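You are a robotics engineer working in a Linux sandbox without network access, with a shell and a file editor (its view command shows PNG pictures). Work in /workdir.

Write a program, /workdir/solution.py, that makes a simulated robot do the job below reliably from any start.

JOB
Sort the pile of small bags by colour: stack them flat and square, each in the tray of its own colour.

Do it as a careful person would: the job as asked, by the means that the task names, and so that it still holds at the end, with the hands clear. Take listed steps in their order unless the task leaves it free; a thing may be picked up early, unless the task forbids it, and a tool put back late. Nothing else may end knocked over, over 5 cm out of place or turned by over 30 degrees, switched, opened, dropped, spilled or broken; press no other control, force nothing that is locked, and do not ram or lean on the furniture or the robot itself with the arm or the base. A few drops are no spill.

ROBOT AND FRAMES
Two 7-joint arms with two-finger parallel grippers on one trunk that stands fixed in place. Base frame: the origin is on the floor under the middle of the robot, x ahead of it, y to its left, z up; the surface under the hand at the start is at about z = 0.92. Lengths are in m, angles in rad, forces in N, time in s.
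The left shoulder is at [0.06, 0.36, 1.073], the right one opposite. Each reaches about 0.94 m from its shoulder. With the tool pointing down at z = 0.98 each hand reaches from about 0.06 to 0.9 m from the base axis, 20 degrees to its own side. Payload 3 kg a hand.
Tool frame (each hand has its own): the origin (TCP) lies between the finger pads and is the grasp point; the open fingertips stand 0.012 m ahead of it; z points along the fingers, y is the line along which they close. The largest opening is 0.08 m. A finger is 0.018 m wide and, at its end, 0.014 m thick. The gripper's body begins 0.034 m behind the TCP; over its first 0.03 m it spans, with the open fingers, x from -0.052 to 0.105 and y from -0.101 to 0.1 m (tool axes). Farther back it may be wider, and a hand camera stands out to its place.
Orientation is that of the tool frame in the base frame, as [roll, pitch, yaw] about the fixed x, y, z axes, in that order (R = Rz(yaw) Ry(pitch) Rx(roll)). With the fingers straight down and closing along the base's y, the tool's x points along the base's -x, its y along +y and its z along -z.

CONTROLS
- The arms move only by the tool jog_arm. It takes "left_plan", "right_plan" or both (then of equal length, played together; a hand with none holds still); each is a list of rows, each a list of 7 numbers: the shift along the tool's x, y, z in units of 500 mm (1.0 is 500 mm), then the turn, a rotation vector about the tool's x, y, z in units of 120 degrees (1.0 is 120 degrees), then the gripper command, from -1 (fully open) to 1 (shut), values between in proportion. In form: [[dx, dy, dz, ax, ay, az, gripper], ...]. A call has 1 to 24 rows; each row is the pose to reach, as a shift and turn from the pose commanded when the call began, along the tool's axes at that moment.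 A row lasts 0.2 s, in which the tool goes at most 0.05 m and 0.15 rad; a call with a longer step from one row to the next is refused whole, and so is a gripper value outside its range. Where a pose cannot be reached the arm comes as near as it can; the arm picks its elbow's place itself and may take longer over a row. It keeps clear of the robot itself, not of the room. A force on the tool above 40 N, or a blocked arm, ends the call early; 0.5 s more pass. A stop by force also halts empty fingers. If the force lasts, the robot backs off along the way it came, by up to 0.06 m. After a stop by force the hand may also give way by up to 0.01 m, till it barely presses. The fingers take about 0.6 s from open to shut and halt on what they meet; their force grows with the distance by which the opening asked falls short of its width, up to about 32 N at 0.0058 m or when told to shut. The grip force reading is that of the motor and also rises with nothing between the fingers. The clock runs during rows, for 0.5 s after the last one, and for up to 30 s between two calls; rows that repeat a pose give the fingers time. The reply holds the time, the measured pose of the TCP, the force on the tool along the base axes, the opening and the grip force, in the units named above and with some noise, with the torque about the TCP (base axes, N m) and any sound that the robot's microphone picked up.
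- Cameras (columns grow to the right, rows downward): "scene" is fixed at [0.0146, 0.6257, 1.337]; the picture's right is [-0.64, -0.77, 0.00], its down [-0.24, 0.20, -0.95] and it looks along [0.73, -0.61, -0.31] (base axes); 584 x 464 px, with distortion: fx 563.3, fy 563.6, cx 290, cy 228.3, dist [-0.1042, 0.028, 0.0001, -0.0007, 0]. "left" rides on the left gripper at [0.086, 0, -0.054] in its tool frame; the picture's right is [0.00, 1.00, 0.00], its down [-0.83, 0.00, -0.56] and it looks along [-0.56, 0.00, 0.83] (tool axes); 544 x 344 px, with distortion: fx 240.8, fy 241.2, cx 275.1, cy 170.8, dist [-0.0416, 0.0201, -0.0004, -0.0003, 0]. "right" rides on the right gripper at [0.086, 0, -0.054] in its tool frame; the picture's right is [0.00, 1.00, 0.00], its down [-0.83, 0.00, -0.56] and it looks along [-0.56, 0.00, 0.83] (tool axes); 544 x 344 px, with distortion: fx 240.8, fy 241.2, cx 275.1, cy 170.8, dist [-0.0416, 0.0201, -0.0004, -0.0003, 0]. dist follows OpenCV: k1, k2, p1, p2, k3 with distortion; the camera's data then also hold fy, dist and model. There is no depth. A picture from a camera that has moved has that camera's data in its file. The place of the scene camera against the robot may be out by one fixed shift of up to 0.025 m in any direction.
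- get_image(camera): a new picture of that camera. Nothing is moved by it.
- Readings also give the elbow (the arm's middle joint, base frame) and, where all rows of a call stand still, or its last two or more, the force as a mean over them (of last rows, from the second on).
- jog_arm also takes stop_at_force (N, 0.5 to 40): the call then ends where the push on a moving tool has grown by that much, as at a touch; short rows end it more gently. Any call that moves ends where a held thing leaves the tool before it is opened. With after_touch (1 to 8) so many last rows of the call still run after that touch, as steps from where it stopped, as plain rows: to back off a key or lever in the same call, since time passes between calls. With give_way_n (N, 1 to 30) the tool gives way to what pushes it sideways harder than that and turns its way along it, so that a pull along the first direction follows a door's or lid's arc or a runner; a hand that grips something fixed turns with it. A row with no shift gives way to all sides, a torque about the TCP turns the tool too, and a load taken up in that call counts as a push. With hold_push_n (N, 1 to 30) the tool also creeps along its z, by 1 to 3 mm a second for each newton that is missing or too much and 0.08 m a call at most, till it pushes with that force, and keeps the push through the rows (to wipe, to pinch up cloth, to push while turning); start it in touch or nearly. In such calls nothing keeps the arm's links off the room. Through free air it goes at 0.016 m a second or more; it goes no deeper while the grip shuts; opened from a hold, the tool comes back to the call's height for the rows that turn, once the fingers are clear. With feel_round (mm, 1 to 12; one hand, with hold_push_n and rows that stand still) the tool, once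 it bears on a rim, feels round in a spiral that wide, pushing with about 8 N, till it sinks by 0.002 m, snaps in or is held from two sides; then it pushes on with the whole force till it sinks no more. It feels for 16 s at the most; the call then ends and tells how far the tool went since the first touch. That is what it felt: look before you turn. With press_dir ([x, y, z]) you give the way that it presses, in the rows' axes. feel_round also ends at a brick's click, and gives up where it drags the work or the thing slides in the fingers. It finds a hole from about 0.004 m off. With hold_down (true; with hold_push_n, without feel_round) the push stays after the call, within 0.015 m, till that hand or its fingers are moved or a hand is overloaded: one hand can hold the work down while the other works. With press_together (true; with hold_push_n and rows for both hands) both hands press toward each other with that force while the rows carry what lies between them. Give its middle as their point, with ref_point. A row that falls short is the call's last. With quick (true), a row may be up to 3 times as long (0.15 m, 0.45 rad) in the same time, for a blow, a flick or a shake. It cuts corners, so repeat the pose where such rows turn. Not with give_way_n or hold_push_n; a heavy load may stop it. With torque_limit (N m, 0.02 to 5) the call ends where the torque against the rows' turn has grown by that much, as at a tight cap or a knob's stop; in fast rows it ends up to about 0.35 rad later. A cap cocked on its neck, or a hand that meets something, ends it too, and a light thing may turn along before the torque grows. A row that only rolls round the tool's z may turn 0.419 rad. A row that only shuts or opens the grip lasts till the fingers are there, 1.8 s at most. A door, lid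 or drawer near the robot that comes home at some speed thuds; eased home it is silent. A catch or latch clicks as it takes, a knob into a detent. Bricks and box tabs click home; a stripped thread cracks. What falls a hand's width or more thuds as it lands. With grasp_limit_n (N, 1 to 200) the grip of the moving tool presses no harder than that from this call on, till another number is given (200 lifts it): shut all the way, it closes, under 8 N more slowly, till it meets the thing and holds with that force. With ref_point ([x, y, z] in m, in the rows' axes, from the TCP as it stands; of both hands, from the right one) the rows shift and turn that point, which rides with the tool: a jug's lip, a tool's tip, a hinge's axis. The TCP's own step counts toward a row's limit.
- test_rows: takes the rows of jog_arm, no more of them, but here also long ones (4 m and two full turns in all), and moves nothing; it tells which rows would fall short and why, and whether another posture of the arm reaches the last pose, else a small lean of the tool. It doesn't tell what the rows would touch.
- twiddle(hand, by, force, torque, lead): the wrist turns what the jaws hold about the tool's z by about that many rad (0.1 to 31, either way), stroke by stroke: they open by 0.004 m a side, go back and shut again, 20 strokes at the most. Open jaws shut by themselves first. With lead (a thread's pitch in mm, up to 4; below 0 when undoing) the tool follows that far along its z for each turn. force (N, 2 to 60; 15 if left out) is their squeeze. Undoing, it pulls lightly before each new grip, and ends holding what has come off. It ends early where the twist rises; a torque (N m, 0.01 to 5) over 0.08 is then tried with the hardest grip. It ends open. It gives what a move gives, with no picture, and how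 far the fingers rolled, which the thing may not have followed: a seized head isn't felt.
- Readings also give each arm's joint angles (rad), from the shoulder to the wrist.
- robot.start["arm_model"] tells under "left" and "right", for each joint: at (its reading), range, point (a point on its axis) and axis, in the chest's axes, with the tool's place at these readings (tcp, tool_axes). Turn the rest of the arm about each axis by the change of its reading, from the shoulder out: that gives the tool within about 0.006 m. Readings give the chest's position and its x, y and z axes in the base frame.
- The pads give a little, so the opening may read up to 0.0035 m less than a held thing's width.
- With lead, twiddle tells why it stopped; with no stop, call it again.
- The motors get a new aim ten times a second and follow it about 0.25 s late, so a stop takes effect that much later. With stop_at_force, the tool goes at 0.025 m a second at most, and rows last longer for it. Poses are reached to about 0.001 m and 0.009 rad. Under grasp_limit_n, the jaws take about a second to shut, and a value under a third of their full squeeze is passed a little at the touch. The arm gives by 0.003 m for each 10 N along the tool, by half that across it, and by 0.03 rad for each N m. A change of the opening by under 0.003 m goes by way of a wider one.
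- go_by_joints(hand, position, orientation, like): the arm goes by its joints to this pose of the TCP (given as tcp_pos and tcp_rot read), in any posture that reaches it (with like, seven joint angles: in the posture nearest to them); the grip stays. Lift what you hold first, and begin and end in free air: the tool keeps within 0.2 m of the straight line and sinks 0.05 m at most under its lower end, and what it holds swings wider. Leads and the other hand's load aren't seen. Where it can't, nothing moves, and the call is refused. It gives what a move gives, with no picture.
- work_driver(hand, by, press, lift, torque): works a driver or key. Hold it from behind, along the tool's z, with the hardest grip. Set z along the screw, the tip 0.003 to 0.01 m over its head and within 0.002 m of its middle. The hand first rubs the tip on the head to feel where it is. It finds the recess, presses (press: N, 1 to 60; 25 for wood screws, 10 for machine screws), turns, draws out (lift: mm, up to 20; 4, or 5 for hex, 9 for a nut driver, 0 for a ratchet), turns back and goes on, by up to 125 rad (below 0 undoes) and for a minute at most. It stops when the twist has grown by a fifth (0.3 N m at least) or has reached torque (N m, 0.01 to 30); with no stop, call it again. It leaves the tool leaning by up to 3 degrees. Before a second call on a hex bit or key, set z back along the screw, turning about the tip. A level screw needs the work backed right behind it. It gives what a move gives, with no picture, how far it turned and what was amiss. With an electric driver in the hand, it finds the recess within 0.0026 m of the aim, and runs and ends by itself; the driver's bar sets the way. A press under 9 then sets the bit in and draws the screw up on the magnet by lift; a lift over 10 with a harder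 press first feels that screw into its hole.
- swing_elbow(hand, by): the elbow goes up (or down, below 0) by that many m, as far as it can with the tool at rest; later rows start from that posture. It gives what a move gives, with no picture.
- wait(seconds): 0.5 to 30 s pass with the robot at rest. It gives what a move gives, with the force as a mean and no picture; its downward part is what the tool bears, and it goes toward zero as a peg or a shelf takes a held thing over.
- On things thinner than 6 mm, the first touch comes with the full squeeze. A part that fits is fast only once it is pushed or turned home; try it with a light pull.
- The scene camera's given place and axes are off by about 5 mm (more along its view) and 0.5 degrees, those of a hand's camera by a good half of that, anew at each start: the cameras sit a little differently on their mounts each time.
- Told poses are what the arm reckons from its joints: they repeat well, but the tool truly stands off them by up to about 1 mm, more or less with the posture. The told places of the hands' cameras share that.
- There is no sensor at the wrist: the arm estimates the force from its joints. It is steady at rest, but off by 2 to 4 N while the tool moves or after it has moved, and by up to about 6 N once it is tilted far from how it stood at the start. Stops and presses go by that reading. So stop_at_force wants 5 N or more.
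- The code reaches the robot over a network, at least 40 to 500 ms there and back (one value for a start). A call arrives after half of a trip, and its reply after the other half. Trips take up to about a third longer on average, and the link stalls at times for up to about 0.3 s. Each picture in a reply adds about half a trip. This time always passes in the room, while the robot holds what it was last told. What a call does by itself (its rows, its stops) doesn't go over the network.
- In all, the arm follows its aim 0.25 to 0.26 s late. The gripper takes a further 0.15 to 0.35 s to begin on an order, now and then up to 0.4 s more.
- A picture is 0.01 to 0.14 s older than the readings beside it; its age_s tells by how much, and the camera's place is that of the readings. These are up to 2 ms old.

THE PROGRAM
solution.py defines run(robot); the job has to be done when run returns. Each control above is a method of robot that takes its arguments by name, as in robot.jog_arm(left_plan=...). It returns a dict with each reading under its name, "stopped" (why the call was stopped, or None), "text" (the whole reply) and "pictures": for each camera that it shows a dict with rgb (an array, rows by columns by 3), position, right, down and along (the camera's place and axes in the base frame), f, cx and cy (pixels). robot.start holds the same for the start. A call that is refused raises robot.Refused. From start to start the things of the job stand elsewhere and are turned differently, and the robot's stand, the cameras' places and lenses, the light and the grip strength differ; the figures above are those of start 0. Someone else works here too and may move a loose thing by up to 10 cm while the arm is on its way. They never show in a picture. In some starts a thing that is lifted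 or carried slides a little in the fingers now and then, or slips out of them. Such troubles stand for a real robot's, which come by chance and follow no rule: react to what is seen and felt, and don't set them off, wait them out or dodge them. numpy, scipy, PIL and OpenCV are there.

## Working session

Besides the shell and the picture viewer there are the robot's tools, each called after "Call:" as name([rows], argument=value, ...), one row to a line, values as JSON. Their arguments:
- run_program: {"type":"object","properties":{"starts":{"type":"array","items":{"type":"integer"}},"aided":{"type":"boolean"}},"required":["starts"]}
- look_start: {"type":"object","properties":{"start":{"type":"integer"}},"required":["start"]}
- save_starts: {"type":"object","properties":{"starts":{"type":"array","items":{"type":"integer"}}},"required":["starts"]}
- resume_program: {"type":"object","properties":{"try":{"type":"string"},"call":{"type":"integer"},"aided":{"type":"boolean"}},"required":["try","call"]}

Start 0 reads:
time: 0.0
left_tcp_pos: [0.5113, 0.3687, 1.2593]
left_tcp_rot: [3.141, 0.002, 3.141]
left_contact_force: [0.0, 0.0, 0.0]
left_torque: [0.0, 0.0, 0.0]
left_finger_gap: 0.0801
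left_finger_force: 0.0
left_joint angles: [-0.003, -0.328, -0.012, 1.937, -0.003, 1.532, -0.016]
left_elbow: [0.036, 0.361, 1.399]
right_tcp_pos: [0.6533, -0.1212, 1.1541]
right_tcp_rot: [-3.142, 0.0, -3.142]
right_contact_force: [0.0, 0.0, 0.0]
right_torque: [0.0, 0.0, 0.0]
right_finger_gap: 0.0801
right_finger_force: 0.0
right_joint angles: [0.311, 0.253, 0.082, 1.522, -0.021, 1.367, 0.396]
right_elbow: [0.2089, -0.305, 1.3581]
chest position: [-0.0001, 0.0001, 1.073]
chest axes: [[1.0, -0.0002, 0.0], [0.0002, 1.0, 0.0], [0.0, 0.0, 1.0]]
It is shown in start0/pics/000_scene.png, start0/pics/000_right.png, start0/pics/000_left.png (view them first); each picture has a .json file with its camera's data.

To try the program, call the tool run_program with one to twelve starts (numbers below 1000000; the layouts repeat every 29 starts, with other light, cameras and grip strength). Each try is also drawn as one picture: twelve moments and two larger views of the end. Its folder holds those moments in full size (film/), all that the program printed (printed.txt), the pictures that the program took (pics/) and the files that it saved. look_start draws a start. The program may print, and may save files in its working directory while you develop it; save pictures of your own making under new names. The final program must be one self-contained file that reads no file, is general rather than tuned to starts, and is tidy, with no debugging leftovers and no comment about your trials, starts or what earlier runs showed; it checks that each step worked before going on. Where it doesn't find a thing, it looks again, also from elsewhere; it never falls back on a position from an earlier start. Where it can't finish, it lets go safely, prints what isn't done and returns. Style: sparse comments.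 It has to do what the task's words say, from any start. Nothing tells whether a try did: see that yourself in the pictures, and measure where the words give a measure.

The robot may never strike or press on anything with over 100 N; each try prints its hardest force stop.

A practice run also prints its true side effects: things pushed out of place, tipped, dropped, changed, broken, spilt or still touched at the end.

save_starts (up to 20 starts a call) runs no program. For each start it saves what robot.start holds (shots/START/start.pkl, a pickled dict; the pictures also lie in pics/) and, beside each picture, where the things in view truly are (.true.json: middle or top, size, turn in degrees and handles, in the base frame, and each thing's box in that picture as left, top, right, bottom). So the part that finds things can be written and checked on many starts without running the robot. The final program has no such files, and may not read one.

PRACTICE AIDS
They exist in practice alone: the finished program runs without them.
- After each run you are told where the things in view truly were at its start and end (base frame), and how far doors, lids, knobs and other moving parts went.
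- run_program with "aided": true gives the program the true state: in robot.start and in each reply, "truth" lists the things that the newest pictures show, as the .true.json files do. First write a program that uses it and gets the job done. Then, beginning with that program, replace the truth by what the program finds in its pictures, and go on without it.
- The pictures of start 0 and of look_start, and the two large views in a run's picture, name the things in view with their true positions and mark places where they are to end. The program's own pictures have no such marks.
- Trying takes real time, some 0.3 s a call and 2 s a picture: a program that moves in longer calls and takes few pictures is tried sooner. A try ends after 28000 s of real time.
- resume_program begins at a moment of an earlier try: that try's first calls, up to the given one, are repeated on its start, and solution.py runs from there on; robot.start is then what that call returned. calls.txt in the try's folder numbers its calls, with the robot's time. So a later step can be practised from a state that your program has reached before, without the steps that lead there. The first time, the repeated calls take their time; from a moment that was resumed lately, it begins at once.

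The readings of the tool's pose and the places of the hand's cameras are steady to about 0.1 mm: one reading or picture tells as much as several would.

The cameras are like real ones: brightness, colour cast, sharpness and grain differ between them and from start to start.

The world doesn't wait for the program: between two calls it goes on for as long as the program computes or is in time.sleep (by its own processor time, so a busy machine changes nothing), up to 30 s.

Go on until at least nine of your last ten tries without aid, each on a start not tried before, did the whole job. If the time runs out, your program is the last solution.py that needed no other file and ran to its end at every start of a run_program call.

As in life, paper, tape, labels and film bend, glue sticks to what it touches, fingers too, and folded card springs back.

```bash
cd /workdir; ls -laR . | head -50; cat start0/pics/*.json; nproc; free -g
```

```text
.:
total 16
drwxr-xr-x  4 agent agent 4096 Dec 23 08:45 .
drwxr-xr-x 22 root  root  4096 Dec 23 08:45 ..
drwxr-xr-x  2 agent agent 4096 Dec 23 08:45 pics
drwxr-xr-x  3 agent agent 4096 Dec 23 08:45 start0

./pics:
total 8
drwxr-xr-x 2 agent agent 4096 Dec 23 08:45 .
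drwxr-xr-x 4 agent agent 4096 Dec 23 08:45 ..

./start0:
total 12
drwxr-xr-x 3 agent agent 4096 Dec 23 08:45 .
drwxr-xr-x 4 agent agent 4096 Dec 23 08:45 ..
drwxr-xr-x 2 agent agent 4096 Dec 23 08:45 pics

./start0/pics:
total 896
drwxr-xr-x 2 agent agent   4096 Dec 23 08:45 .
drwxr-xr-x 3 agent agent   4096 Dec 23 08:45 ..
-rw-r--r-- 1 agent agent    276 Jan  1  1970 000_left.json
-rw-r--r-- 1 agent agent 290593 Jan  1  1970 000_left.png
-rw-r--r-- 1 agent agent    274 Jan  1  1970 000_right.json
-rw-r--r-- 1 agent agent 244786 Jan  1  1970 000_right.png
-rw-r--r-- 1 agent agent    275 Jan  1  1970 000_scene.json
-rw-r--r-- 1 agent agent 357802 Jan  1  1970 000_scene.png
{"position": [0.426, 0.3691, 1.3135], "right": [-0.0001, 1.0, -0.0013], "down": [0.8257, 0.0008, 0.5641], "along": [0.5641, -0.0009, -0.8257], "f": 240.8, "cx": 275.1, "cy": 170.8, "fy": 241.2, "dist": [-0.0416, 0.0201, -0.0004, -0.0003, 0], "model": "radial", "age_s": 0.026}{"position": [0.5672, -0.121, 1.2081], "right": [0.0001, 1.0, -0.0013], "down": [0.8265, 0.0007, 0.563], "along": [0.563, -0.0012, -0.8265], "f": 240.8, "cx": 275.1, "cy": 170.8, "fy": 241.2, "dist": [-0.0416, 0.0201, -0.0004, -0.0003, 0], "model": "radial", "age_s": 0.046}{"position": [0.0146, 0.6257, 1.337], "right": [-0.6433, -0.7656, 0.0], "down": [-0.2398, 0.2015, -0.9497], "along": [0.7271, -0.6109, -0.3132], "f": 563.3, "cx": 290.0, "cy": 228.3, "fy": 563.6, "dist": [-0.1042, 0.028, 0.0001, -0.0007, 0], "model": "radial", "age_s": 0.05}2
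               total        used        free      shared  buff/cache   available
Mem:               3           0           3           0           0           3
Swap:              0           0           0
```

View /workdir/start0/pics/000_scene.png

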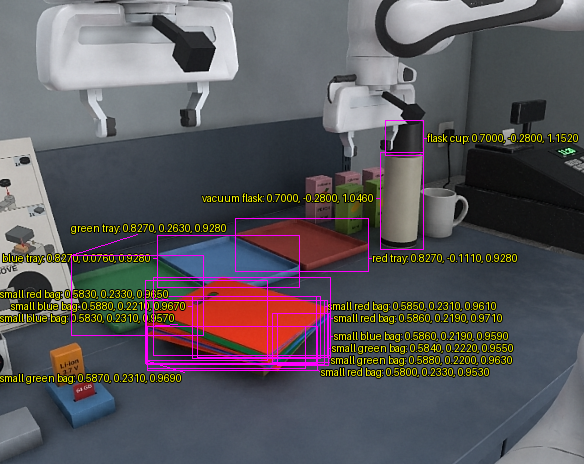

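View /workdir/start0/pics/000_right.png

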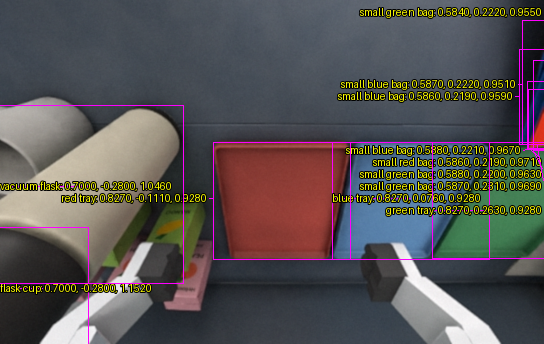

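View /workdir/start0/pics/000_left.png

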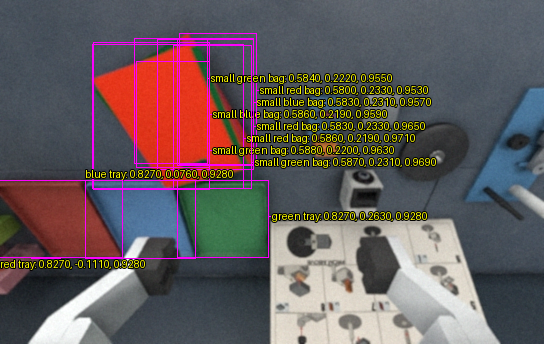

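Call:
save_starts(starts=[0,1,2,3,4,5,6,7,8,9,10,11,12,13,14,15,16,17,18,19])

```text
shots/0: start.pkl, pics/000_scene.true.json, pics/000_right.true.json, pics/000_left.true.json
shots/1: start.pkl, pics/000_scene.true.json, pics/000_right.true.json, pics/000_left.true.json
shots/2: start.pkl, pics/000_scene.true.json, pics/000_right.true.json, pics/000_left.true.json
shots/3: start.pkl, pics/000_scene.true.json, pics/000_right.true.json, pics/000_left.true.json
shots/4: start.pkl, pics/000_scene.true.json, pics/000_right.true.json, pics/000_left.true.json
shots/5: start.pkl, pics/000_scene.true.json, pics/000_right.true.json, pics/000_left.true.json
shots/6: start.pkl, pics/000_scene.true.json, pics/000_right.true.json, pics/000_left.true.json
shots/7: start.pkl, pics/000_scene.true.json, pics/000_right.true.json, pics/000_left.true.json
shots/8: start.pkl, pics/000_scene.true.json, pics/000_right.true.json, pics/000_left.true.json
shots/9: start.pkl, pics/000_scene.true.json, pics/000_right.true.json, pics/000_left.true.json
shots/10: start.pkl, pics/000_scene.true.json, pics/000_right.true.json, pics/000_left.true.json
shots/11: start.pkl, pics/000_scene.true.json, pics/000_right.true.json, pics/000_left.true.json
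shots/12: start.pkl, pics/000_scene.true.json, pics/000_right.true.json, pics/000_left.true.json
shots/13: start.pkl, pics/000_scene.true.json, pics/000_right.true.json, pics/000_left.true.json
shots/14: start.pkl, pics/000_scene.true.json, pics/000_right.true.json, pics/000_left.true.json
shots/15: start.pkl, pics/000_scene.true.json, pics/000_right.true.json, pics/000_left.true.json
shots/16: start.pkl, pics/000_scene.true.json, pics/000_right.true.json, pics/000_left.true.json
shots/17: start.pkl, pics/000_scene.true.json, pics/000_right.true.json, pics/000_left.true.json
shots/18: start.pkl, pics/000_scene.true.json, pics/000_right.true.json, pics/000_left.true.json
shots/19: start.pkl, pics/000_scene.true.json, pics/000_right.true.json, pics/000_left.true.json
```

Call:
look_start(start=1)

```text
time: 0.0
left_tcp_pos: [0.508, 0.183, 1.187]
left_tcp_rot: [3.141, 0.0, -3.141]
left_contact_force: [0.0, 0.0, 0.0]
left_torque: [0.0, 0.0, 0.0]
left_finger_gap: 0.0799
left_finger_force: 0.1
left_joint angles: [0.216, -0.255, 0.141, 2.049, 0.037, 1.346, 0.346]
left_elbow: [0.057, 0.349, 1.399]
right_tcp_pos: [0.4755, -0.2824, 1.1577]
right_tcp_rot: [-3.142, 0.0, 3.142]
right_contact_force: [0.0, 0.0, 0.0]
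right_torque: [0.0, 0.0, 0.0]
right_finger_gap: 0.0799
right_finger_force: 0.0
right_joint angles: [0.096, -0.433, 0.077, 2.29, 0.033, 1.283, 0.155]
right_elbow: [0.0019, -0.3591, 1.3939]
chest position: [0.0002, 0.0, 1.073]
chest axes: [[1.0, 0.0, 0.0], [0.0, 1.0, 0.0], [0.0, 0.0, 1.0]]
pictures: runs/002_start1/pics/000_scene.png, runs/002_start1/pics/000_right.png, runs/002_start1/pics/000_left.png
```

```bash
cd /workdir; ls shots/0 shots/0/pics; cat shots/0/pics/000_scene.true.json | python3 -m json.tool | head -300; python3 -c "
import pickle
d=pickle.load(open('shots/0/start.pkl','rb'))
for k,v in d.items():
    if k!='pictures': print(k,':',v)
for c,p in d['pictures'].items(): print(c,{k:(v if k!='rgb' else v.shape) for k,v in p.items()})
"
```

```text
shots/0:
pics
start.pkl

shots/0/pics:
000_left.json
000_left.png
000_left.true.json
000_right.json
000_right.png
000_right.true.json
000_scene.json
000_scene.png
000_scene.true.json
{
    "time_s": 0.0,
    "things": [
        {
            "name": "small blue bag",
            "centre": [
                0.587,
                0.222,
                0.951
            ],
            "corners": [
                [
                    0.698,
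                    0.184,
                    0.95
                ],
                [
                    0.645,
                    0.325,
                    0.95
                ],
                [
                    0.458,
                    0.253,
                    0.95
                ],
                [
                    0.512,
                    0.113,
                    0.95
                ]
            ],
            "top_z": 0.951,
            "own_corners": [
                [
                    0.458,
                    0.253,
                    0.95
                ],
                [
                    0.512,
                    0.113,
                    0.95
                ],
                [
                    0.698,
                    0.184,
                    0.95
                ],
                [
                    0.645,
                    0.325,
                    0.95
                ]
            ],
            "lies_open": 1.0
        },
        {
            "name": "small blue bag",
            "centre": [
                0.583,
                0.231,
                0.957
            ],
            "corners": [
                [
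                    0.693,
                    0.192,
                    0.956
                ],
                [
                    0.642,
                    0.333,
                    0.956
                ],
                [
                    0.454,
                    0.264,
                    0.957
                ],
                [
                    0.506,
                    0.123,
                    0.956
                ]
            ],
            "top_z": 0.957,
            "own_corners": [
                [
                    0.454,
                    0.264,
                    0.957
                ],
                [
                    0.506,
                    0.123,
                    0.956
                ],
                [
                    0.693,
                    0.192,
                    0.956
                ],
                [
                    0.642,
                    0.333,
                    0.956
                ]
            ],
            "lies_open": 1.0,
            "box": [
                147,
                326,
                305,
                368
            ]
        },
        {
            "name": "small blue bag",
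            "centre": [
                0.586,
                0.219,
                0.959
            ],
            "corners": [
                [
                    0.694,
                    0.172,
                    0.958
                ],
                [
                    0.652,
                    0.316,
                    0.958
                ],
                [
                    0.46,
                    0.26,
                    0.959
                ],
                [
                    0.502,
                    0.116,
                    0.958
                ]
            ],
            "top_z": 0.959,
            "own_corners": [
                [
                    0.46,
                    0.26,
                    0.959
                ],
                [
                    0.502,
                    0.116,
                    0.958
                ],
                [
                    0.694,
                    0.172,
                    0.958
                ],
                [
                    0.652,
                    0.316,
                    0.958
                ]
            ],
            "lies_open": 1.0,
            "box": [
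                272,
                313,
                330,
                362
            ]
        },
        {
            "name": "small blue bag",
            "centre": [
                0.588,
                0.221,
                0.967
            ],
            "corners": [
                [
                    0.697,
                    0.176,
                    0.966
                ],
                [
                    0.652,
                    0.319,
                    0.966
                ],
                [
                    0.461,
                    0.26,
                    0.967
                ],
                [
                    0.506,
                    0.117,
                    0.966
                ]
            ],
            "top_z": 0.967,
            "own_corners": [
                [
                    0.461,
                    0.26,
                    0.967
                ],
                [
                    0.506,
                    0.117,
                    0.966
                ],
                [
                    0.697,
                    0.176,
                    0.966
                ],
                [
                    0.652,
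                    0.319,
                    0.966
                ]
            ],
            "lies_open": 1.0,
            "box": [
                192,
                296,
                320,
                358
            ]
        },
        {
            "name": "small red bag",
            "centre": [
                0.58,
                0.233,
                0.953
            ],
            "corners": [
                [
                    0.693,
                    0.202,
                    0.952
                ],
                [
                    0.632,
                    0.339,
                    0.952
                ],
                [
                    0.449,
                    0.257,
                    0.952
                ],
                [
                    0.511,
                    0.12,
                    0.952
                ]
            ],
            "top_z": 0.953,
            "own_corners": [
                [
                    0.449,
                    0.257,
                    0.952
                ],
                [
                    0.511,
                    0.12,
                    0.952
                ],
                [
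                    0.693,
                    0.202,
                    0.952
                ],
                [
                    0.632,
                    0.339,
                    0.952
                ]
            ],
            "lies_open": 1.0,
            "box": [
                147,
                326,
                317,
                370
            ]
        },
        {
            "name": "small red bag",
            "centre": [
stopped : None
text : time: 0.0
left_tcp_pos: [0.5113, 0.3687, 1.2593]
left_tcp_rot: [3.141, 0.002, 3.141]
left_contact_force: [0.0, 0.0, 0.0]
left_torque: [0.0, 0.0, 0.0]
left_finger_gap: 0.0801
left_finger_force: 0.0
left_joint angles: [-0.003, -0.328, -0.012, 1.937, -0.003, 1.532, -0.016]
left_elbow: [0.036, 0.361, 1.399]
right_tcp_pos: [0.6533, -0.1212, 1.1541]
right_tcp_rot: [-3.142, 0.0, -3.142]
right_contact_force: [0.0, 0.0, 0.0]
right_torque: [0.0, 0.0, 0.0]
right_finger_gap: 0.0801
right_finger_force: 0.0
right_joint angles: [0.311, 0.253, 0.082, 1.522, -0.021, 1.367, 0.396]
right_elbow: [0.2089, -0.305, 1.3581]
chest position: [-0.0001, 0.0001, 1.073]
chest axes: [[1.0, -0.0002, 0.0], [0.0002, 1.0, 0.0], [0.0, 0.0, 1.0]]
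time : 0.0
left_tcp_pos : [0.5113, 0.3687, 1.2593]
left_tcp_rot : [3.141, 0.002, 3.141]
left_contact_force : [0.0, 0.0, 0.0]
left_torque : [0.0, 0.0, 0.0]
left_finger_gap : 0.0801
left_finger_force : 0.0
left_joint angles : [-0.003, -0.328, -0.012, 1.937, -0.003, 1.532, -0.016]
left_elbow : [0.036, 0.361, 1.399]
right_tcp_pos : [0.6533, -0.1212, 1.1541]
right_tcp_rot : [-3.142, 0.0, -3.142]
right_contact_force : [0.0, 0.0, 0.0]
right_torque : [0.0, 0.0, 0.0]
right_finger_gap : 0.0801
right_finger_force : 0.0
right_joint angles : [0.311, 0.253, 0.082, 1.522, -0.021, 1.367, 0.396]
right_elbow : [0.2089, -0.305, 1.3581]
chest position : [-0.0001, 0.0001, 1.073]
chest axes : [[1.0, -0.0002, 0.0], [0.0002, 1.0, 0.0], [0.0, 0.0, 1.0]]
arm_model : {'left': {'at': [-0.00367, -0.3276, -0.01309, 1.93662, -0.00384, 1.5317, -0.01588], 'range': [[-2.86234, 2.86234], [-1.72788, 1.72788], [-2.86234, 2.86234], [0.10472, 3.03687], [-2.86234, 2.86234], [-0.57596, 3.12414], [-3.64774, 2.07694]], 'point': [[0.06, 0.36, 0.0], [0.06, 0.36, 0.0], [-0.0417, 0.3596, 0.2992], [0.0364, 0.361, 0.3257], [0.4232, 0.3675, 0.3935], [0.4232, 0.3675, 0.3935], [0.5113, 0.3688, 0.2866]], 'axis': [[0.0, 0.0, -1.0], [-0.0037, 1.0, 0.0], [0.3218, 0.0012, -0.9468], [-0.016, 0.9999, -0.0042], [-0.9991, -0.0158, 0.0382], [-0.0158, 0.9999, -0.0003], [-0.0009, 0.0003, 1.0]], 'slides': [False, False, False, False, False, False, False], 'tcp': [0.5114, 0.3688, 0.1866], 'tool_axes': [[-1.0, 0.0001, -0.0009], [0.0001, 1.0, -0.0003], [0.0009, -0.0003, -1.0]]}, 'right': {'at': [0.31154, 0.25342, 0.08255, 1.5221, -0.02112, 1.36712, 0.39602], 'range': [[-2.86234, 2.86234], [-1.72788, 1.72788], [-2.86234, 2.86234], [0.10472, 3.03687], [-2.86234, 2.86234], [-0.57596, 3.12414], [-3.64774, 2.07694]], 'point': [[0.06, -0.36, 0.0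], [0.06, -0.36, 0.0], [0.1354, -0.3357, 0.3059], [0.2091, -0.3049, 0.2853], [0.5722, -0.1551, 0.2884], [0.5722, -0.1551, 0.2884], [0.6533, -0.1212, 0.1813]], 'axis': [[0.0, 0.0, 1.0], [-0.3065, 0.9519, 0.0], [0.2386, 0.0768, 0.9681], [-0.3814, 0.9242, 0.0207], [0.9037, 0.3774, -0.2024], [-0.3854, 0.9227, 0.0], [-0.0002, -0.0001, -1.0]], 'slides': [False, False, False, False, False, False, False], 'tcp': [0.6533, -0.1212, 0.0813], 'tool_axes': [[-1.0, 0.0003, 0.0002], [0.0003, 1.0, -0.0001], [-0.0002, -0.0001, -1.0]]}}
scene {'position': array([0.0146, 0.6257, 1.337 ]), 'right': array([-0.6433, -0.7656,  0.    ]), 'down': array([-0.2398,  0.2015, -0.9497]), 'along': array([ 0.7271, -0.6109, -0.3132]), 'f': 563.3, 'cx': 290.0, 'cy': 228.3, 'fy': 563.6, 'dist': array([-1.042e-01,  2.800e-02,  1.000e-04, -7.000e-04,  0.000e+00]), 'model': 'radial', 'age_s': 0.05, 'rgb': (464, 584, 3)}
right {'position': array([ 0.5672, -0.121 ,  1.2081]), 'right': array([ 1.0e-04,  1.0e+00, -1.3e-03]), 'down': array([8.265e-01, 7.000e-04, 5.630e-01]), 'along': array([ 0.563 , -0.0012, -0.8265]), 'f': 240.8, 'cx': 275.1, 'cy': 170.8, 'fy': 241.2, 'dist': array([-0.0416,  0.0201, -0.0004, -0.0003,  0.    ]), 'model': 'radial', 'age_s': 0.046, 'rgb': (344, 544, 3)}
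left {'position': array([0.426 , 0.3691, 1.3135]), 'right': array([-1.0e-04,  1.0e+00, -1.3e-03]), 'down': array([8.257e-01, 8.000e-04, 5.641e-01]), 'along': array([ 0.5641, -0.0009, -0.8257]), 'f': 240.8, 'cx': 275.1, 'cy': 170.8, 'fy': 241.2, 'dist': array([-0.0416,  0.0201, -0.0004, -0.0003,  0.    ]), 'model': 'radial', 'age_s': 0.026, 'rgb': (344, 544, 3)}
```

Call:
save_starts(starts=[20,21,22,23,24,25,26,27,28])

```text
shots/20: start.pkl, pics/000_scene.true.json, pics/000_right.true.json, pics/000_left.true.json
shots/21: start.pkl, pics/000_scene.true.json, pics/000_right.true.json, pics/000_left.true.json
shots/22: start.pkl, pics/000_scene.true.json, pics/000_right.true.json, pics/000_left.true.json
shots/23: start.pkl, pics/000_scene.true.json, pics/000_right.true.json, pics/000_left.true.json
shots/24: start.pkl, pics/000_scene.true.json, pics/000_right.true.json, pics/000_left.true.json
shots/25: start.pkl, pics/000_scene.true.json, pics/000_right.true.json, pics/000_left.true.json
shots/26: start.pkl, pics/000_scene.true.json, pics/000_right.true.json, pics/000_left.true.json
shots/27: start.pkl, pics/000_scene.true.json, pics/000_right.true.json, pics/000_left.true.json
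shots/28: start.pkl, pics/000_scene.true.json, pics/000_right.true.json, pics/000_left.true.json
```

```bash
cd /workdir; python3 -c "
import json
for s in [0,1]:
  for c in ['scene','left','right']:
    d=json.load(open(f'shots/{s}/pics/000_{c}.true.json'))
    print(s,c,[k for k in d])
    for t in d['things']:
        if c=='scene' or 'bag' not in t['name']: print('  ',json.dumps(t))
"
```

```text
0 scene ['time_s', 'things']
   {"name": "small blue bag", "centre": [0.587, 0.222, 0.951], "corners": [[0.698, 0.184, 0.95], [0.645, 0.325, 0.95], [0.458, 0.253, 0.95], [0.512, 0.113, 0.95]], "top_z": 0.951, "own_corners": [[0.458, 0.253, 0.95], [0.512, 0.113, 0.95], [0.698, 0.184, 0.95], [0.645, 0.325, 0.95]], "lies_open": 1.0}
   {"name": "small blue bag", "centre": [0.583, 0.231, 0.957], "corners": [[0.693, 0.192, 0.956], [0.642, 0.333, 0.956], [0.454, 0.264, 0.957], [0.506, 0.123, 0.956]], "top_z": 0.957, "own_corners": [[0.454, 0.264, 0.957], [0.506, 0.123, 0.956], [0.693, 0.192, 0.956], [0.642, 0.333, 0.956]], "lies_open": 1.0, "box": [147, 326, 305, 368]}
   {"name": "small blue bag", "centre": [0.586, 0.219, 0.959], "corners": [[0.694, 0.172, 0.958], [0.652, 0.316, 0.958], [0.46, 0.26, 0.959], [0.502, 0.116, 0.958]], "top_z": 0.959, "own_corners": [[0.46, 0.26, 0.959], [0.502, 0.116, 0.958], [0.694, 0.172, 0.958], [0.652, 0.316, 0.958]], "lies_open": 1.0, "box": [272, 313, 330, 362]}
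   {"name": "small blue bag", "centre": [0.588, 0.221, 0.967], "corners": [[0.697, 0.176, 0.966], [0.652, 0.319, 0.966], [0.461, 0.26, 0.967], [0.506, 0.117, 0.966]], "top_z": 0.967, "own_corners": [[0.461, 0.26, 0.967], [0.506, 0.117, 0.966], [0.697, 0.176, 0.966], [0.652, 0.319, 0.966]], "lies_open": 1.0, "box": [192, 296, 320, 358]}
   {"name": "small red bag", "centre": [0.58, 0.233, 0.953], "corners": [[0.693, 0.202, 0.952], [0.632, 0.339, 0.952], [0.449, 0.257, 0.952], [0.511, 0.12, 0.952]], "top_z": 0.953, "own_corners": [[0.449, 0.257, 0.952], [0.511, 0.12, 0.952], [0.693, 0.202, 0.952], [0.632, 0.339, 0.952]], "lies_open": 1.0, "box": [147, 326, 317, 370]}
   {"name": "small red bag", "centre": [0.585, 0.231, 0.961], "corners": [[0.696, 0.192, 0.96], [0.644, 0.333, 0.96], [0.457, 0.264, 0.961], [0.508, 0.123, 0.96]], "top_z": 0.961, "own_corners": [[0.457, 0.264, 0.961], [0.508, 0.123, 0.96], [0.696, 0.192, 0.96], [0.644, 0.333, 0.96]], "lies_open": 1.0, "box": [146, 300, 324, 364]}
   {"name": "small red bag", "centre": [0.583, 0.233, 0.965], "corners": [[0.694, 0.193, 0.964], [0.643, 0.334, 0.964], [0.455, 0.267, 0.964], [0.506, 0.125, 0.965]], "top_z": 0.965, "own_corners": [[0.455, 0.267, 0.964], [0.506, 0.125, 0.965], [0.694, 0.193, 0.964], [0.643, 0.334, 0.964]], "lies_open": 1.0, "box": [145, 296, 316, 363]}
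   {"name": "small red bag", "centre": [0.586, 0.219, 0.971], "corners": [[0.694, 0.172, 0.97], [0.653, 0.316, 0.97], [0.46, 0.262, 0.971], [0.501, 0.117, 0.971]], "top_z": 0.971, "own_corners": [[0.46, 0.262, 0.971], [0.501, 0.117, 0.971], [0.694, 0.172, 0.97], [0.653, 0.316, 0.97]], "lies_open": 1.0, "box": [153, 277, 330, 355]}
   {"name": "small green bag", "centre": [0.584, 0.222, 0.955], "corners": [[0.697, 0.191, 0.954], [0.635, 0.328, 0.954], [0.453, 0.245, 0.954], [0.515, 0.108, 0.954]], "top_z": 0.955, "own_corners": [[0.453, 0.245, 0.954], [0.515, 0.108, 0.954], [0.697, 0.191, 0.954], [0.635, 0.328, 0.954]], "lies_open": 1.0, "box": [277, 313, 328, 365]}
   {"name": "small green bag", "centre": [0.588, 0.22, 0.963], "corners": [[0.702, 0.19, 0.962], [0.639, 0.326, 0.962], [0.457, 0.242, 0.963], [0.52, 0.106, 0.962]], "top_z": 0.963, "own_corners": [[0.457, 0.242, 0.963], [0.52, 0.106, 0.962], [0.702, 0.19, 0.962], [0.639, 0.326, 0.962]], "lies_open": 1.0, "box": [197, 300, 327, 357]}
   {"name": "small green bag", "centre": [0.587, 0.231, 0.969], "corners": [[0.695, 0.184, 0.968], [0.653, 0.328, 0.968], [0.461, 0.272, 0.969], [0.503, 0.128, 0.969]], "top_z": 0.969, "own_corners": [[0.461, 0.272, 0.969], [0.503, 0.128, 0.969], [0.695, 0.184, 0.968], [0.653, 0.328, 0.968]], "lies_open": 1.0, "box": [145, 280, 267, 360]}
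   {"name": "blue tray", "centre": [0.827, 0.076, 0.928], "size": [0.178, 0.232, 0.016], "yaw": -90.0, "tilt": 0, "foot_top_z": [0.92, 0.936], "box": [157, 235, 299, 287]}
   {"name": "red tray", "centre": [0.827, -0.111, 0.928], "size": [0.178, 0.232, 0.016], "yaw": -90.0, "tilt": 0, "foot_top_z": [0.92, 0.936], "box": [235, 218, 368, 271]}
   {"name": "green tray", "centre": [0.827, 0.263, 0.928], "size": [0.178, 0.232, 0.016], "yaw": -90.0, "tilt": 0, "foot_top_z": [0.92, 0.936], "box": [71, 255, 203, 335]}
   {"name": "flask cup", "centre": [0.7, -0.28, 1.152], "size": [0.074, 0.072, 0.066], "yaw": -70.0, "tilt": 0, "foot_top_z": [1.119, 1.185], "box": [385, 120, 423, 155]}
   {"name": "vacuum flask", "centre": [0.7, -0.28, 1.046], "size": [0.076, 0.076, 0.253], "yaw": -70.0, "tilt": 0, "foot_top_z": [0.92, 1.173], "box": [380, 152, 423, 249]}
0 left ['time_s', 'things']
   {"name": "blue tray", "centre": [0.827, 0.076, 0.928], "size": [0.178, 0.232, 0.016], "yaw": -90.0, "tilt": 0, "foot_top_z": [0.92, 0.936], "box": [85, 180, 195, 258]}
   {"name": "red tray", "centre": [0.827, -0.111, 0.928], "size": [0.178, 0.232, 0.016], "yaw": -90.0, "tilt": 0, "foot_top_z": [0.92, 0.936], "box": [-1, 180, 122, 257]}
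   {"name": "green tray", "centre": [0.827, 0.263, 0.928], "size": [0.178, 0.232, 0.016], "yaw": -90.0, "tilt": 0, "foot_top_z": [0.92, 0.936], "box": [177, 180, 268, 257]}
   {"name": "flask cup", "centre": [0.7, -0.28, 1.152], "size": [0.074, 0.072, 0.066], "yaw": -70.0, "tilt": 0, "foot_top_z": [1.119, 1.185]}
   {"name": "vacuum flask", "centre": [0.7, -0.28, 1.046], "size": [0.076, 0.076, 0.253], "yaw": -70.0, "tilt": 0, "foot_top_z": [0.92, 1.173]}
0 right ['time_s', 'things']
   {"name": "blue tray", "centre": [0.827, 0.076, 0.928], "size": [0.178, 0.232, 0.016], "yaw": -90.0, "tilt": 0, "foot_top_z": [0.92, 0.936], "box": [332, 142, 489, 259]}
   {"name": "red tray", "centre": [0.827, -0.111, 0.928], "size": [0.178, 0.232, 0.016], "yaw": -90.0, "tilt": 0, "foot_top_z": [0.92, 0.936], "box": [213, 142, 350, 259]}
   {"name": "green tray", "centre": [0.827, 0.263, 0.928], "size": [0.178, 0.232, 0.016], "yaw": -90.0, "tilt": 0, "foot_top_z": [0.92, 0.936], "box": [432, 142, 551, 258]}
   {"name": "flask cup", "centre": [0.7, -0.28, 1.152], "size": [0.074, 0.072, 0.066], "yaw": -70.0, "tilt": 0, "foot_top_z": [1.119, 1.185], "box": [-4, 227, 88, 348]}
   {"name": "vacuum flask", "centre": [0.7, -0.28, 1.046], "size": [0.076, 0.076, 0.253], "yaw": -70.0, "tilt": 0, "foot_top_z": [0.92, 1.173], "box": [-1, 105, 183, 283]}
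1 scene ['time_s', 'things']
   {"name": "small blue bag", "centre": [0.588, -0.08, 0.951], "corners": [[0.693, -0.028, 0.95], [0.499, 0.018, 0.95], [0.464, -0.127, 0.95], [0.659, -0.174, 0.95]], "top_z": 0.951, "own_corners": [[0.499, 0.018, 0.95], [0.464, -0.127, 0.95], [0.659, -0.174, 0.95], [0.693, -0.028, 0.95]], "lies_open": 1.0}
   {"name": "small blue bag", "centre": [0.589, -0.07, 0.957], "corners": [[0.696, -0.02, 0.956], [0.502, 0.03, 0.957], [0.465, -0.116, 0.956], [0.659, -0.165, 0.956]], "top_z": 0.957, "own_corners": [[0.502, 0.03, 0.957], [0.465, -0.116, 0.956], [0.659, -0.165, 0.956], [0.696, -0.02, 0.956]], "lies_open": 1.0, "box": [265, 267, 362, 290]}
   {"name": "small blue bag", "centre": [0.585, -0.082, 0.959], "corners": [[0.695, -0.039, 0.958], [0.505, 0.023, 0.959], [0.458, -0.12, 0.958], [0.648, -0.182, 0.958]], "top_z": 0.959, "own_corners": [[0.505, 0.023, 0.959], [0.458, -0.12, 0.958], [0.648, -0.182, 0.958], [0.695, -0.039, 0.958]], "lies_open": 1.0, "box": [293, 250, 377, 275]}
   {"name": "small blue bag", "centre": [0.588, -0.082, 0.967], "corners": [[0.697, -0.036, 0.966], [0.506, 0.022, 0.967], [0.462, -0.121, 0.966], [0.653, -0.18, 0.966]], "top_z": 0.967, "own_corners": [[0.506, 0.022, 0.967], [0.462, -0.121, 0.966], [0.653, -0.18, 0.966], [0.697, -0.036, 0.966]], "lies_open": 1.0, "box": [290, 248, 365, 284]}
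   {"name": "small red bag", "centre": [0.588, -0.067, 0.953], "corners": [[0.691, -0.009, 0.952], [0.494, 0.026, 0.952], [0.467, -0.121, 0.952], [0.664, -0.156, 0.952]], "top_z": 0.953, "own_corners": [[0.494, 0.026, 0.952], [0.467, -0.121, 0.952], [0.664, -0.156, 0.952], [0.691, -0.009, 0.952]], "lies_open": 1.0, "box": [266, 269, 355, 292]}
   {"name": "small red bag", "centre": [0.592, -0.071, 0.961], "corners": [[0.698, -0.021, 0.96], [0.504, 0.028, 0.961], [0.467, -0.117, 0.96], [0.661, -0.166, 0.96]], "top_z": 0.961, "own_corners": [[0.504, 0.028, 0.961], [0.467, -0.117, 0.96], [0.661, -0.166, 0.96], [0.698, -0.021, 0.96]], "lies_open": 1.0, "box": [264, 249, 367, 288]}
   {"name": "small red bag", "centre": [0.591, -0.069, 0.965], "corners": [[0.698, -0.019, 0.964], [0.504, 0.031, 0.964], [0.466, -0.114, 0.965], [0.66, -0.164, 0.964]], "top_z": 0.965, "own_corners": [[0.504, 0.031, 0.964], [0.466, -0.114, 0.965], [0.66, -0.164, 0.964], [0.698, -0.019, 0.964]], "lies_open": 1.0, "box": [264, 246, 368, 287]}
   {"name": "small red bag", "centre": [0.586, -0.082, 0.971], "corners": [[0.695, -0.039, 0.97], [0.506, 0.024, 0.971], [0.458, -0.118, 0.971], [0.648, -0.182, 0.97]], "top_z": 0.971, "own_corners": [[0.506, 0.024, 0.971], [0.458, -0.118, 0.971], [0.648, -0.182, 0.97], [0.695, -0.039, 0.97]], "lies_open": 1.0, "box": [268, 233, 378, 283]}
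   {"name": "small green bag", "centre": [0.585, -0.078, 0.955], "corners": [[0.687, -0.02, 0.954], [0.49, 0.014, 0.954], [0.464, -0.133, 0.954], [0.661, -0.168, 0.954]], "top_z": 0.955, "own_corners": [[0.49, 0.014, 0.954], [0.464, -0.133, 0.954], [0.661, -0.168, 0.954], [0.687, -0.02, 0.954]], "lies_open": 1.0, "box": [272, 269, 367, 288]}
   {"name": "small green bag", "centre": [0.588, -0.082, 0.963], "corners": [[0.69, -0.023, 0.962], [0.492, 0.01, 0.963], [0.467, -0.138, 0.962], [0.664, -0.171, 0.962]], "top_z": 0.963, "own_corners": [[0.492, 0.01, 0.963], [0.467, -0.138, 0.962], [0.664, -0.171, 0.962], [0.69, -0.023, 0.962]], "lies_open": 1.0, "box": [292, 237, 366, 283]}
   {"name": "small green bag", "centre": [0.593, -0.072, 0.969], "corners": [[0.702, -0.029, 0.968], [0.512, 0.033, 0.969], [0.466, -0.11, 0.969], [0.656, -0.172, 0.968]], "top_z": 0.969, "own_corners": [[0.512, 0.033, 0.969], [0.466, -0.11, 0.969], [0.656, -0.172, 0.968], [0.702, -0.029, 0.968]], "lies_open": 1.0, "box": [263, 235, 347, 285]}
   {"name": "blue tray", "centre": [0.827, -0.074, 0.928], "size": [0.178, 0.232, 0.016], "yaw": -90.0, "tilt": 0, "foot_top_z": [0.92, 0.936], "box": [158, 237, 275, 288]}
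   {"name": "red tray", "centre": [0.822, -0.272, 0.928], "size": [0.178, 0.232, 0.016], "yaw": -89.0, "tilt": 0, "foot_top_z": [0.92, 0.936], "box": [193, 208, 293, 247]}
   {"name": "green tray", "centre": [0.827, 0.113, 0.928], "size": [0.178, 0.232, 0.016], "yaw": -90.0, "tilt": 0, "foot_top_z": [0.92, 0.936], "box": [140, 274, 252, 338]}
   {"name": "flask cup", "centre": [0.7, -0.43, 1.152], "size": [0.074, 0.072, 0.066], "yaw": -70.0, "tilt": 0, "foot_top_z": [1.119, 1.185], "box": [289, 118, 315, 147]}
   {"name": "red memory card", "centre": [0.564, 0.305, 0.944], "size": [0.024, 0.002, 0.032], "yaw": -90.0, "tilt": 0, "foot_top_z": [0.928, 0.96], "box": [287, 365, 292, 384]}
1 left ['time_s', 'things']
   {"name": "blue tray", "centre": [0.827, -0.074, 0.928], "size": [0.178, 0.232, 0.016], "yaw": -90.0, "tilt": 0, "foot_top_z": [0.92, 0.936], "box": [81, 204, 202, 284]}
   {"name": "red tray", "centre": [0.822, -0.272, 0.928], "size": [0.178, 0.232, 0.016], "yaw": -89.0, "tilt": 0, "foot_top_z": [0.92, 0.936], "box": [-1, 202, 118, 282]}
   {"name": "green tray", "centre": [0.827, 0.113, 0.928], "size": [0.178, 0.232, 0.016], "yaw": -90.0, "tilt": 0, "foot_top_z": [0.92, 0.936], "box": [185, 204, 286, 285]}
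   {"name": "flask cup", "centre": [0.7, -0.43, 1.152], "size": [0.074, 0.072, 0.066], "yaw": -70.0, "tilt": 0, "foot_top_z": [1.119, 1.185]}
   {"name": "red memory card", "centre": [0.564, 0.305, 0.944], "size": [0.024, 0.002, 0.032], "yaw": -90.0, "tilt": 0, "foot_top_z": [0.928, 0.96], "box": [353, 133, 377, 141]}
1 right ['time_s', 'things']
   {"name": "blue tray", "centre": [0.827, -0.074, 0.928], "size": [0.178, 0.232, 0.016], "yaw": -90.0, "tilt": 0, "foot_top_z": [0.92, 0.936], "box": [327, 230, 442, 306]}
   {"name": "red tray", "centre": [0.822, -0.272, 0.928], "size": [0.178, 0.232, 0.016], "yaw": -89.0, "tilt": 0, "foot_top_z": [0.92, 0.936], "box": [227, 228, 332, 305]}
   {"name": "green tray", "centre": [0.827, 0.113, 0.928], "size": [0.178, 0.232, 0.016], "yaw": -90.0, "tilt": 0, "foot_top_z": [0.92, 0.936], "box": [425, 230, 552, 306]}
   {"name": "flask cup", "centre": [0.7, -0.43, 1.152], "size": [0.074, 0.072, 0.066], "yaw": -70.0, "tilt": 0, "foot_top_z": [1.119, 1.185]}
   {"name": "red memory card", "centre": [0.564, 0.305, 0.944], "size": [0.024, 0.002, 0.032], "yaw": -90.0, "tilt": 0, "foot_top_z": [0.928, 0.96]}
```

```bash
cd /workdir; mkdir -p v; python3 -c "
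from PIL import Image, ImageDraw
import pickle
for k in range(5):
    W=Image.new('RGB',(584*3,464*2))
    for i in range(6):
        s=k*6+i
        if s>28: break
        d=pickle.load(open(f'shots/{s}/start.pkl','rb'))
        im=Image.fromarray(d['pictures']['scene']['rgb']); ImageDraw.Draw(im).text((5,5),str(s),fill='yellow')
        W.paste(im,(584*(i%3),464*(i//3)))
    W.save(f'v/sc{k}.png')
"
```

```text
(no output)
```

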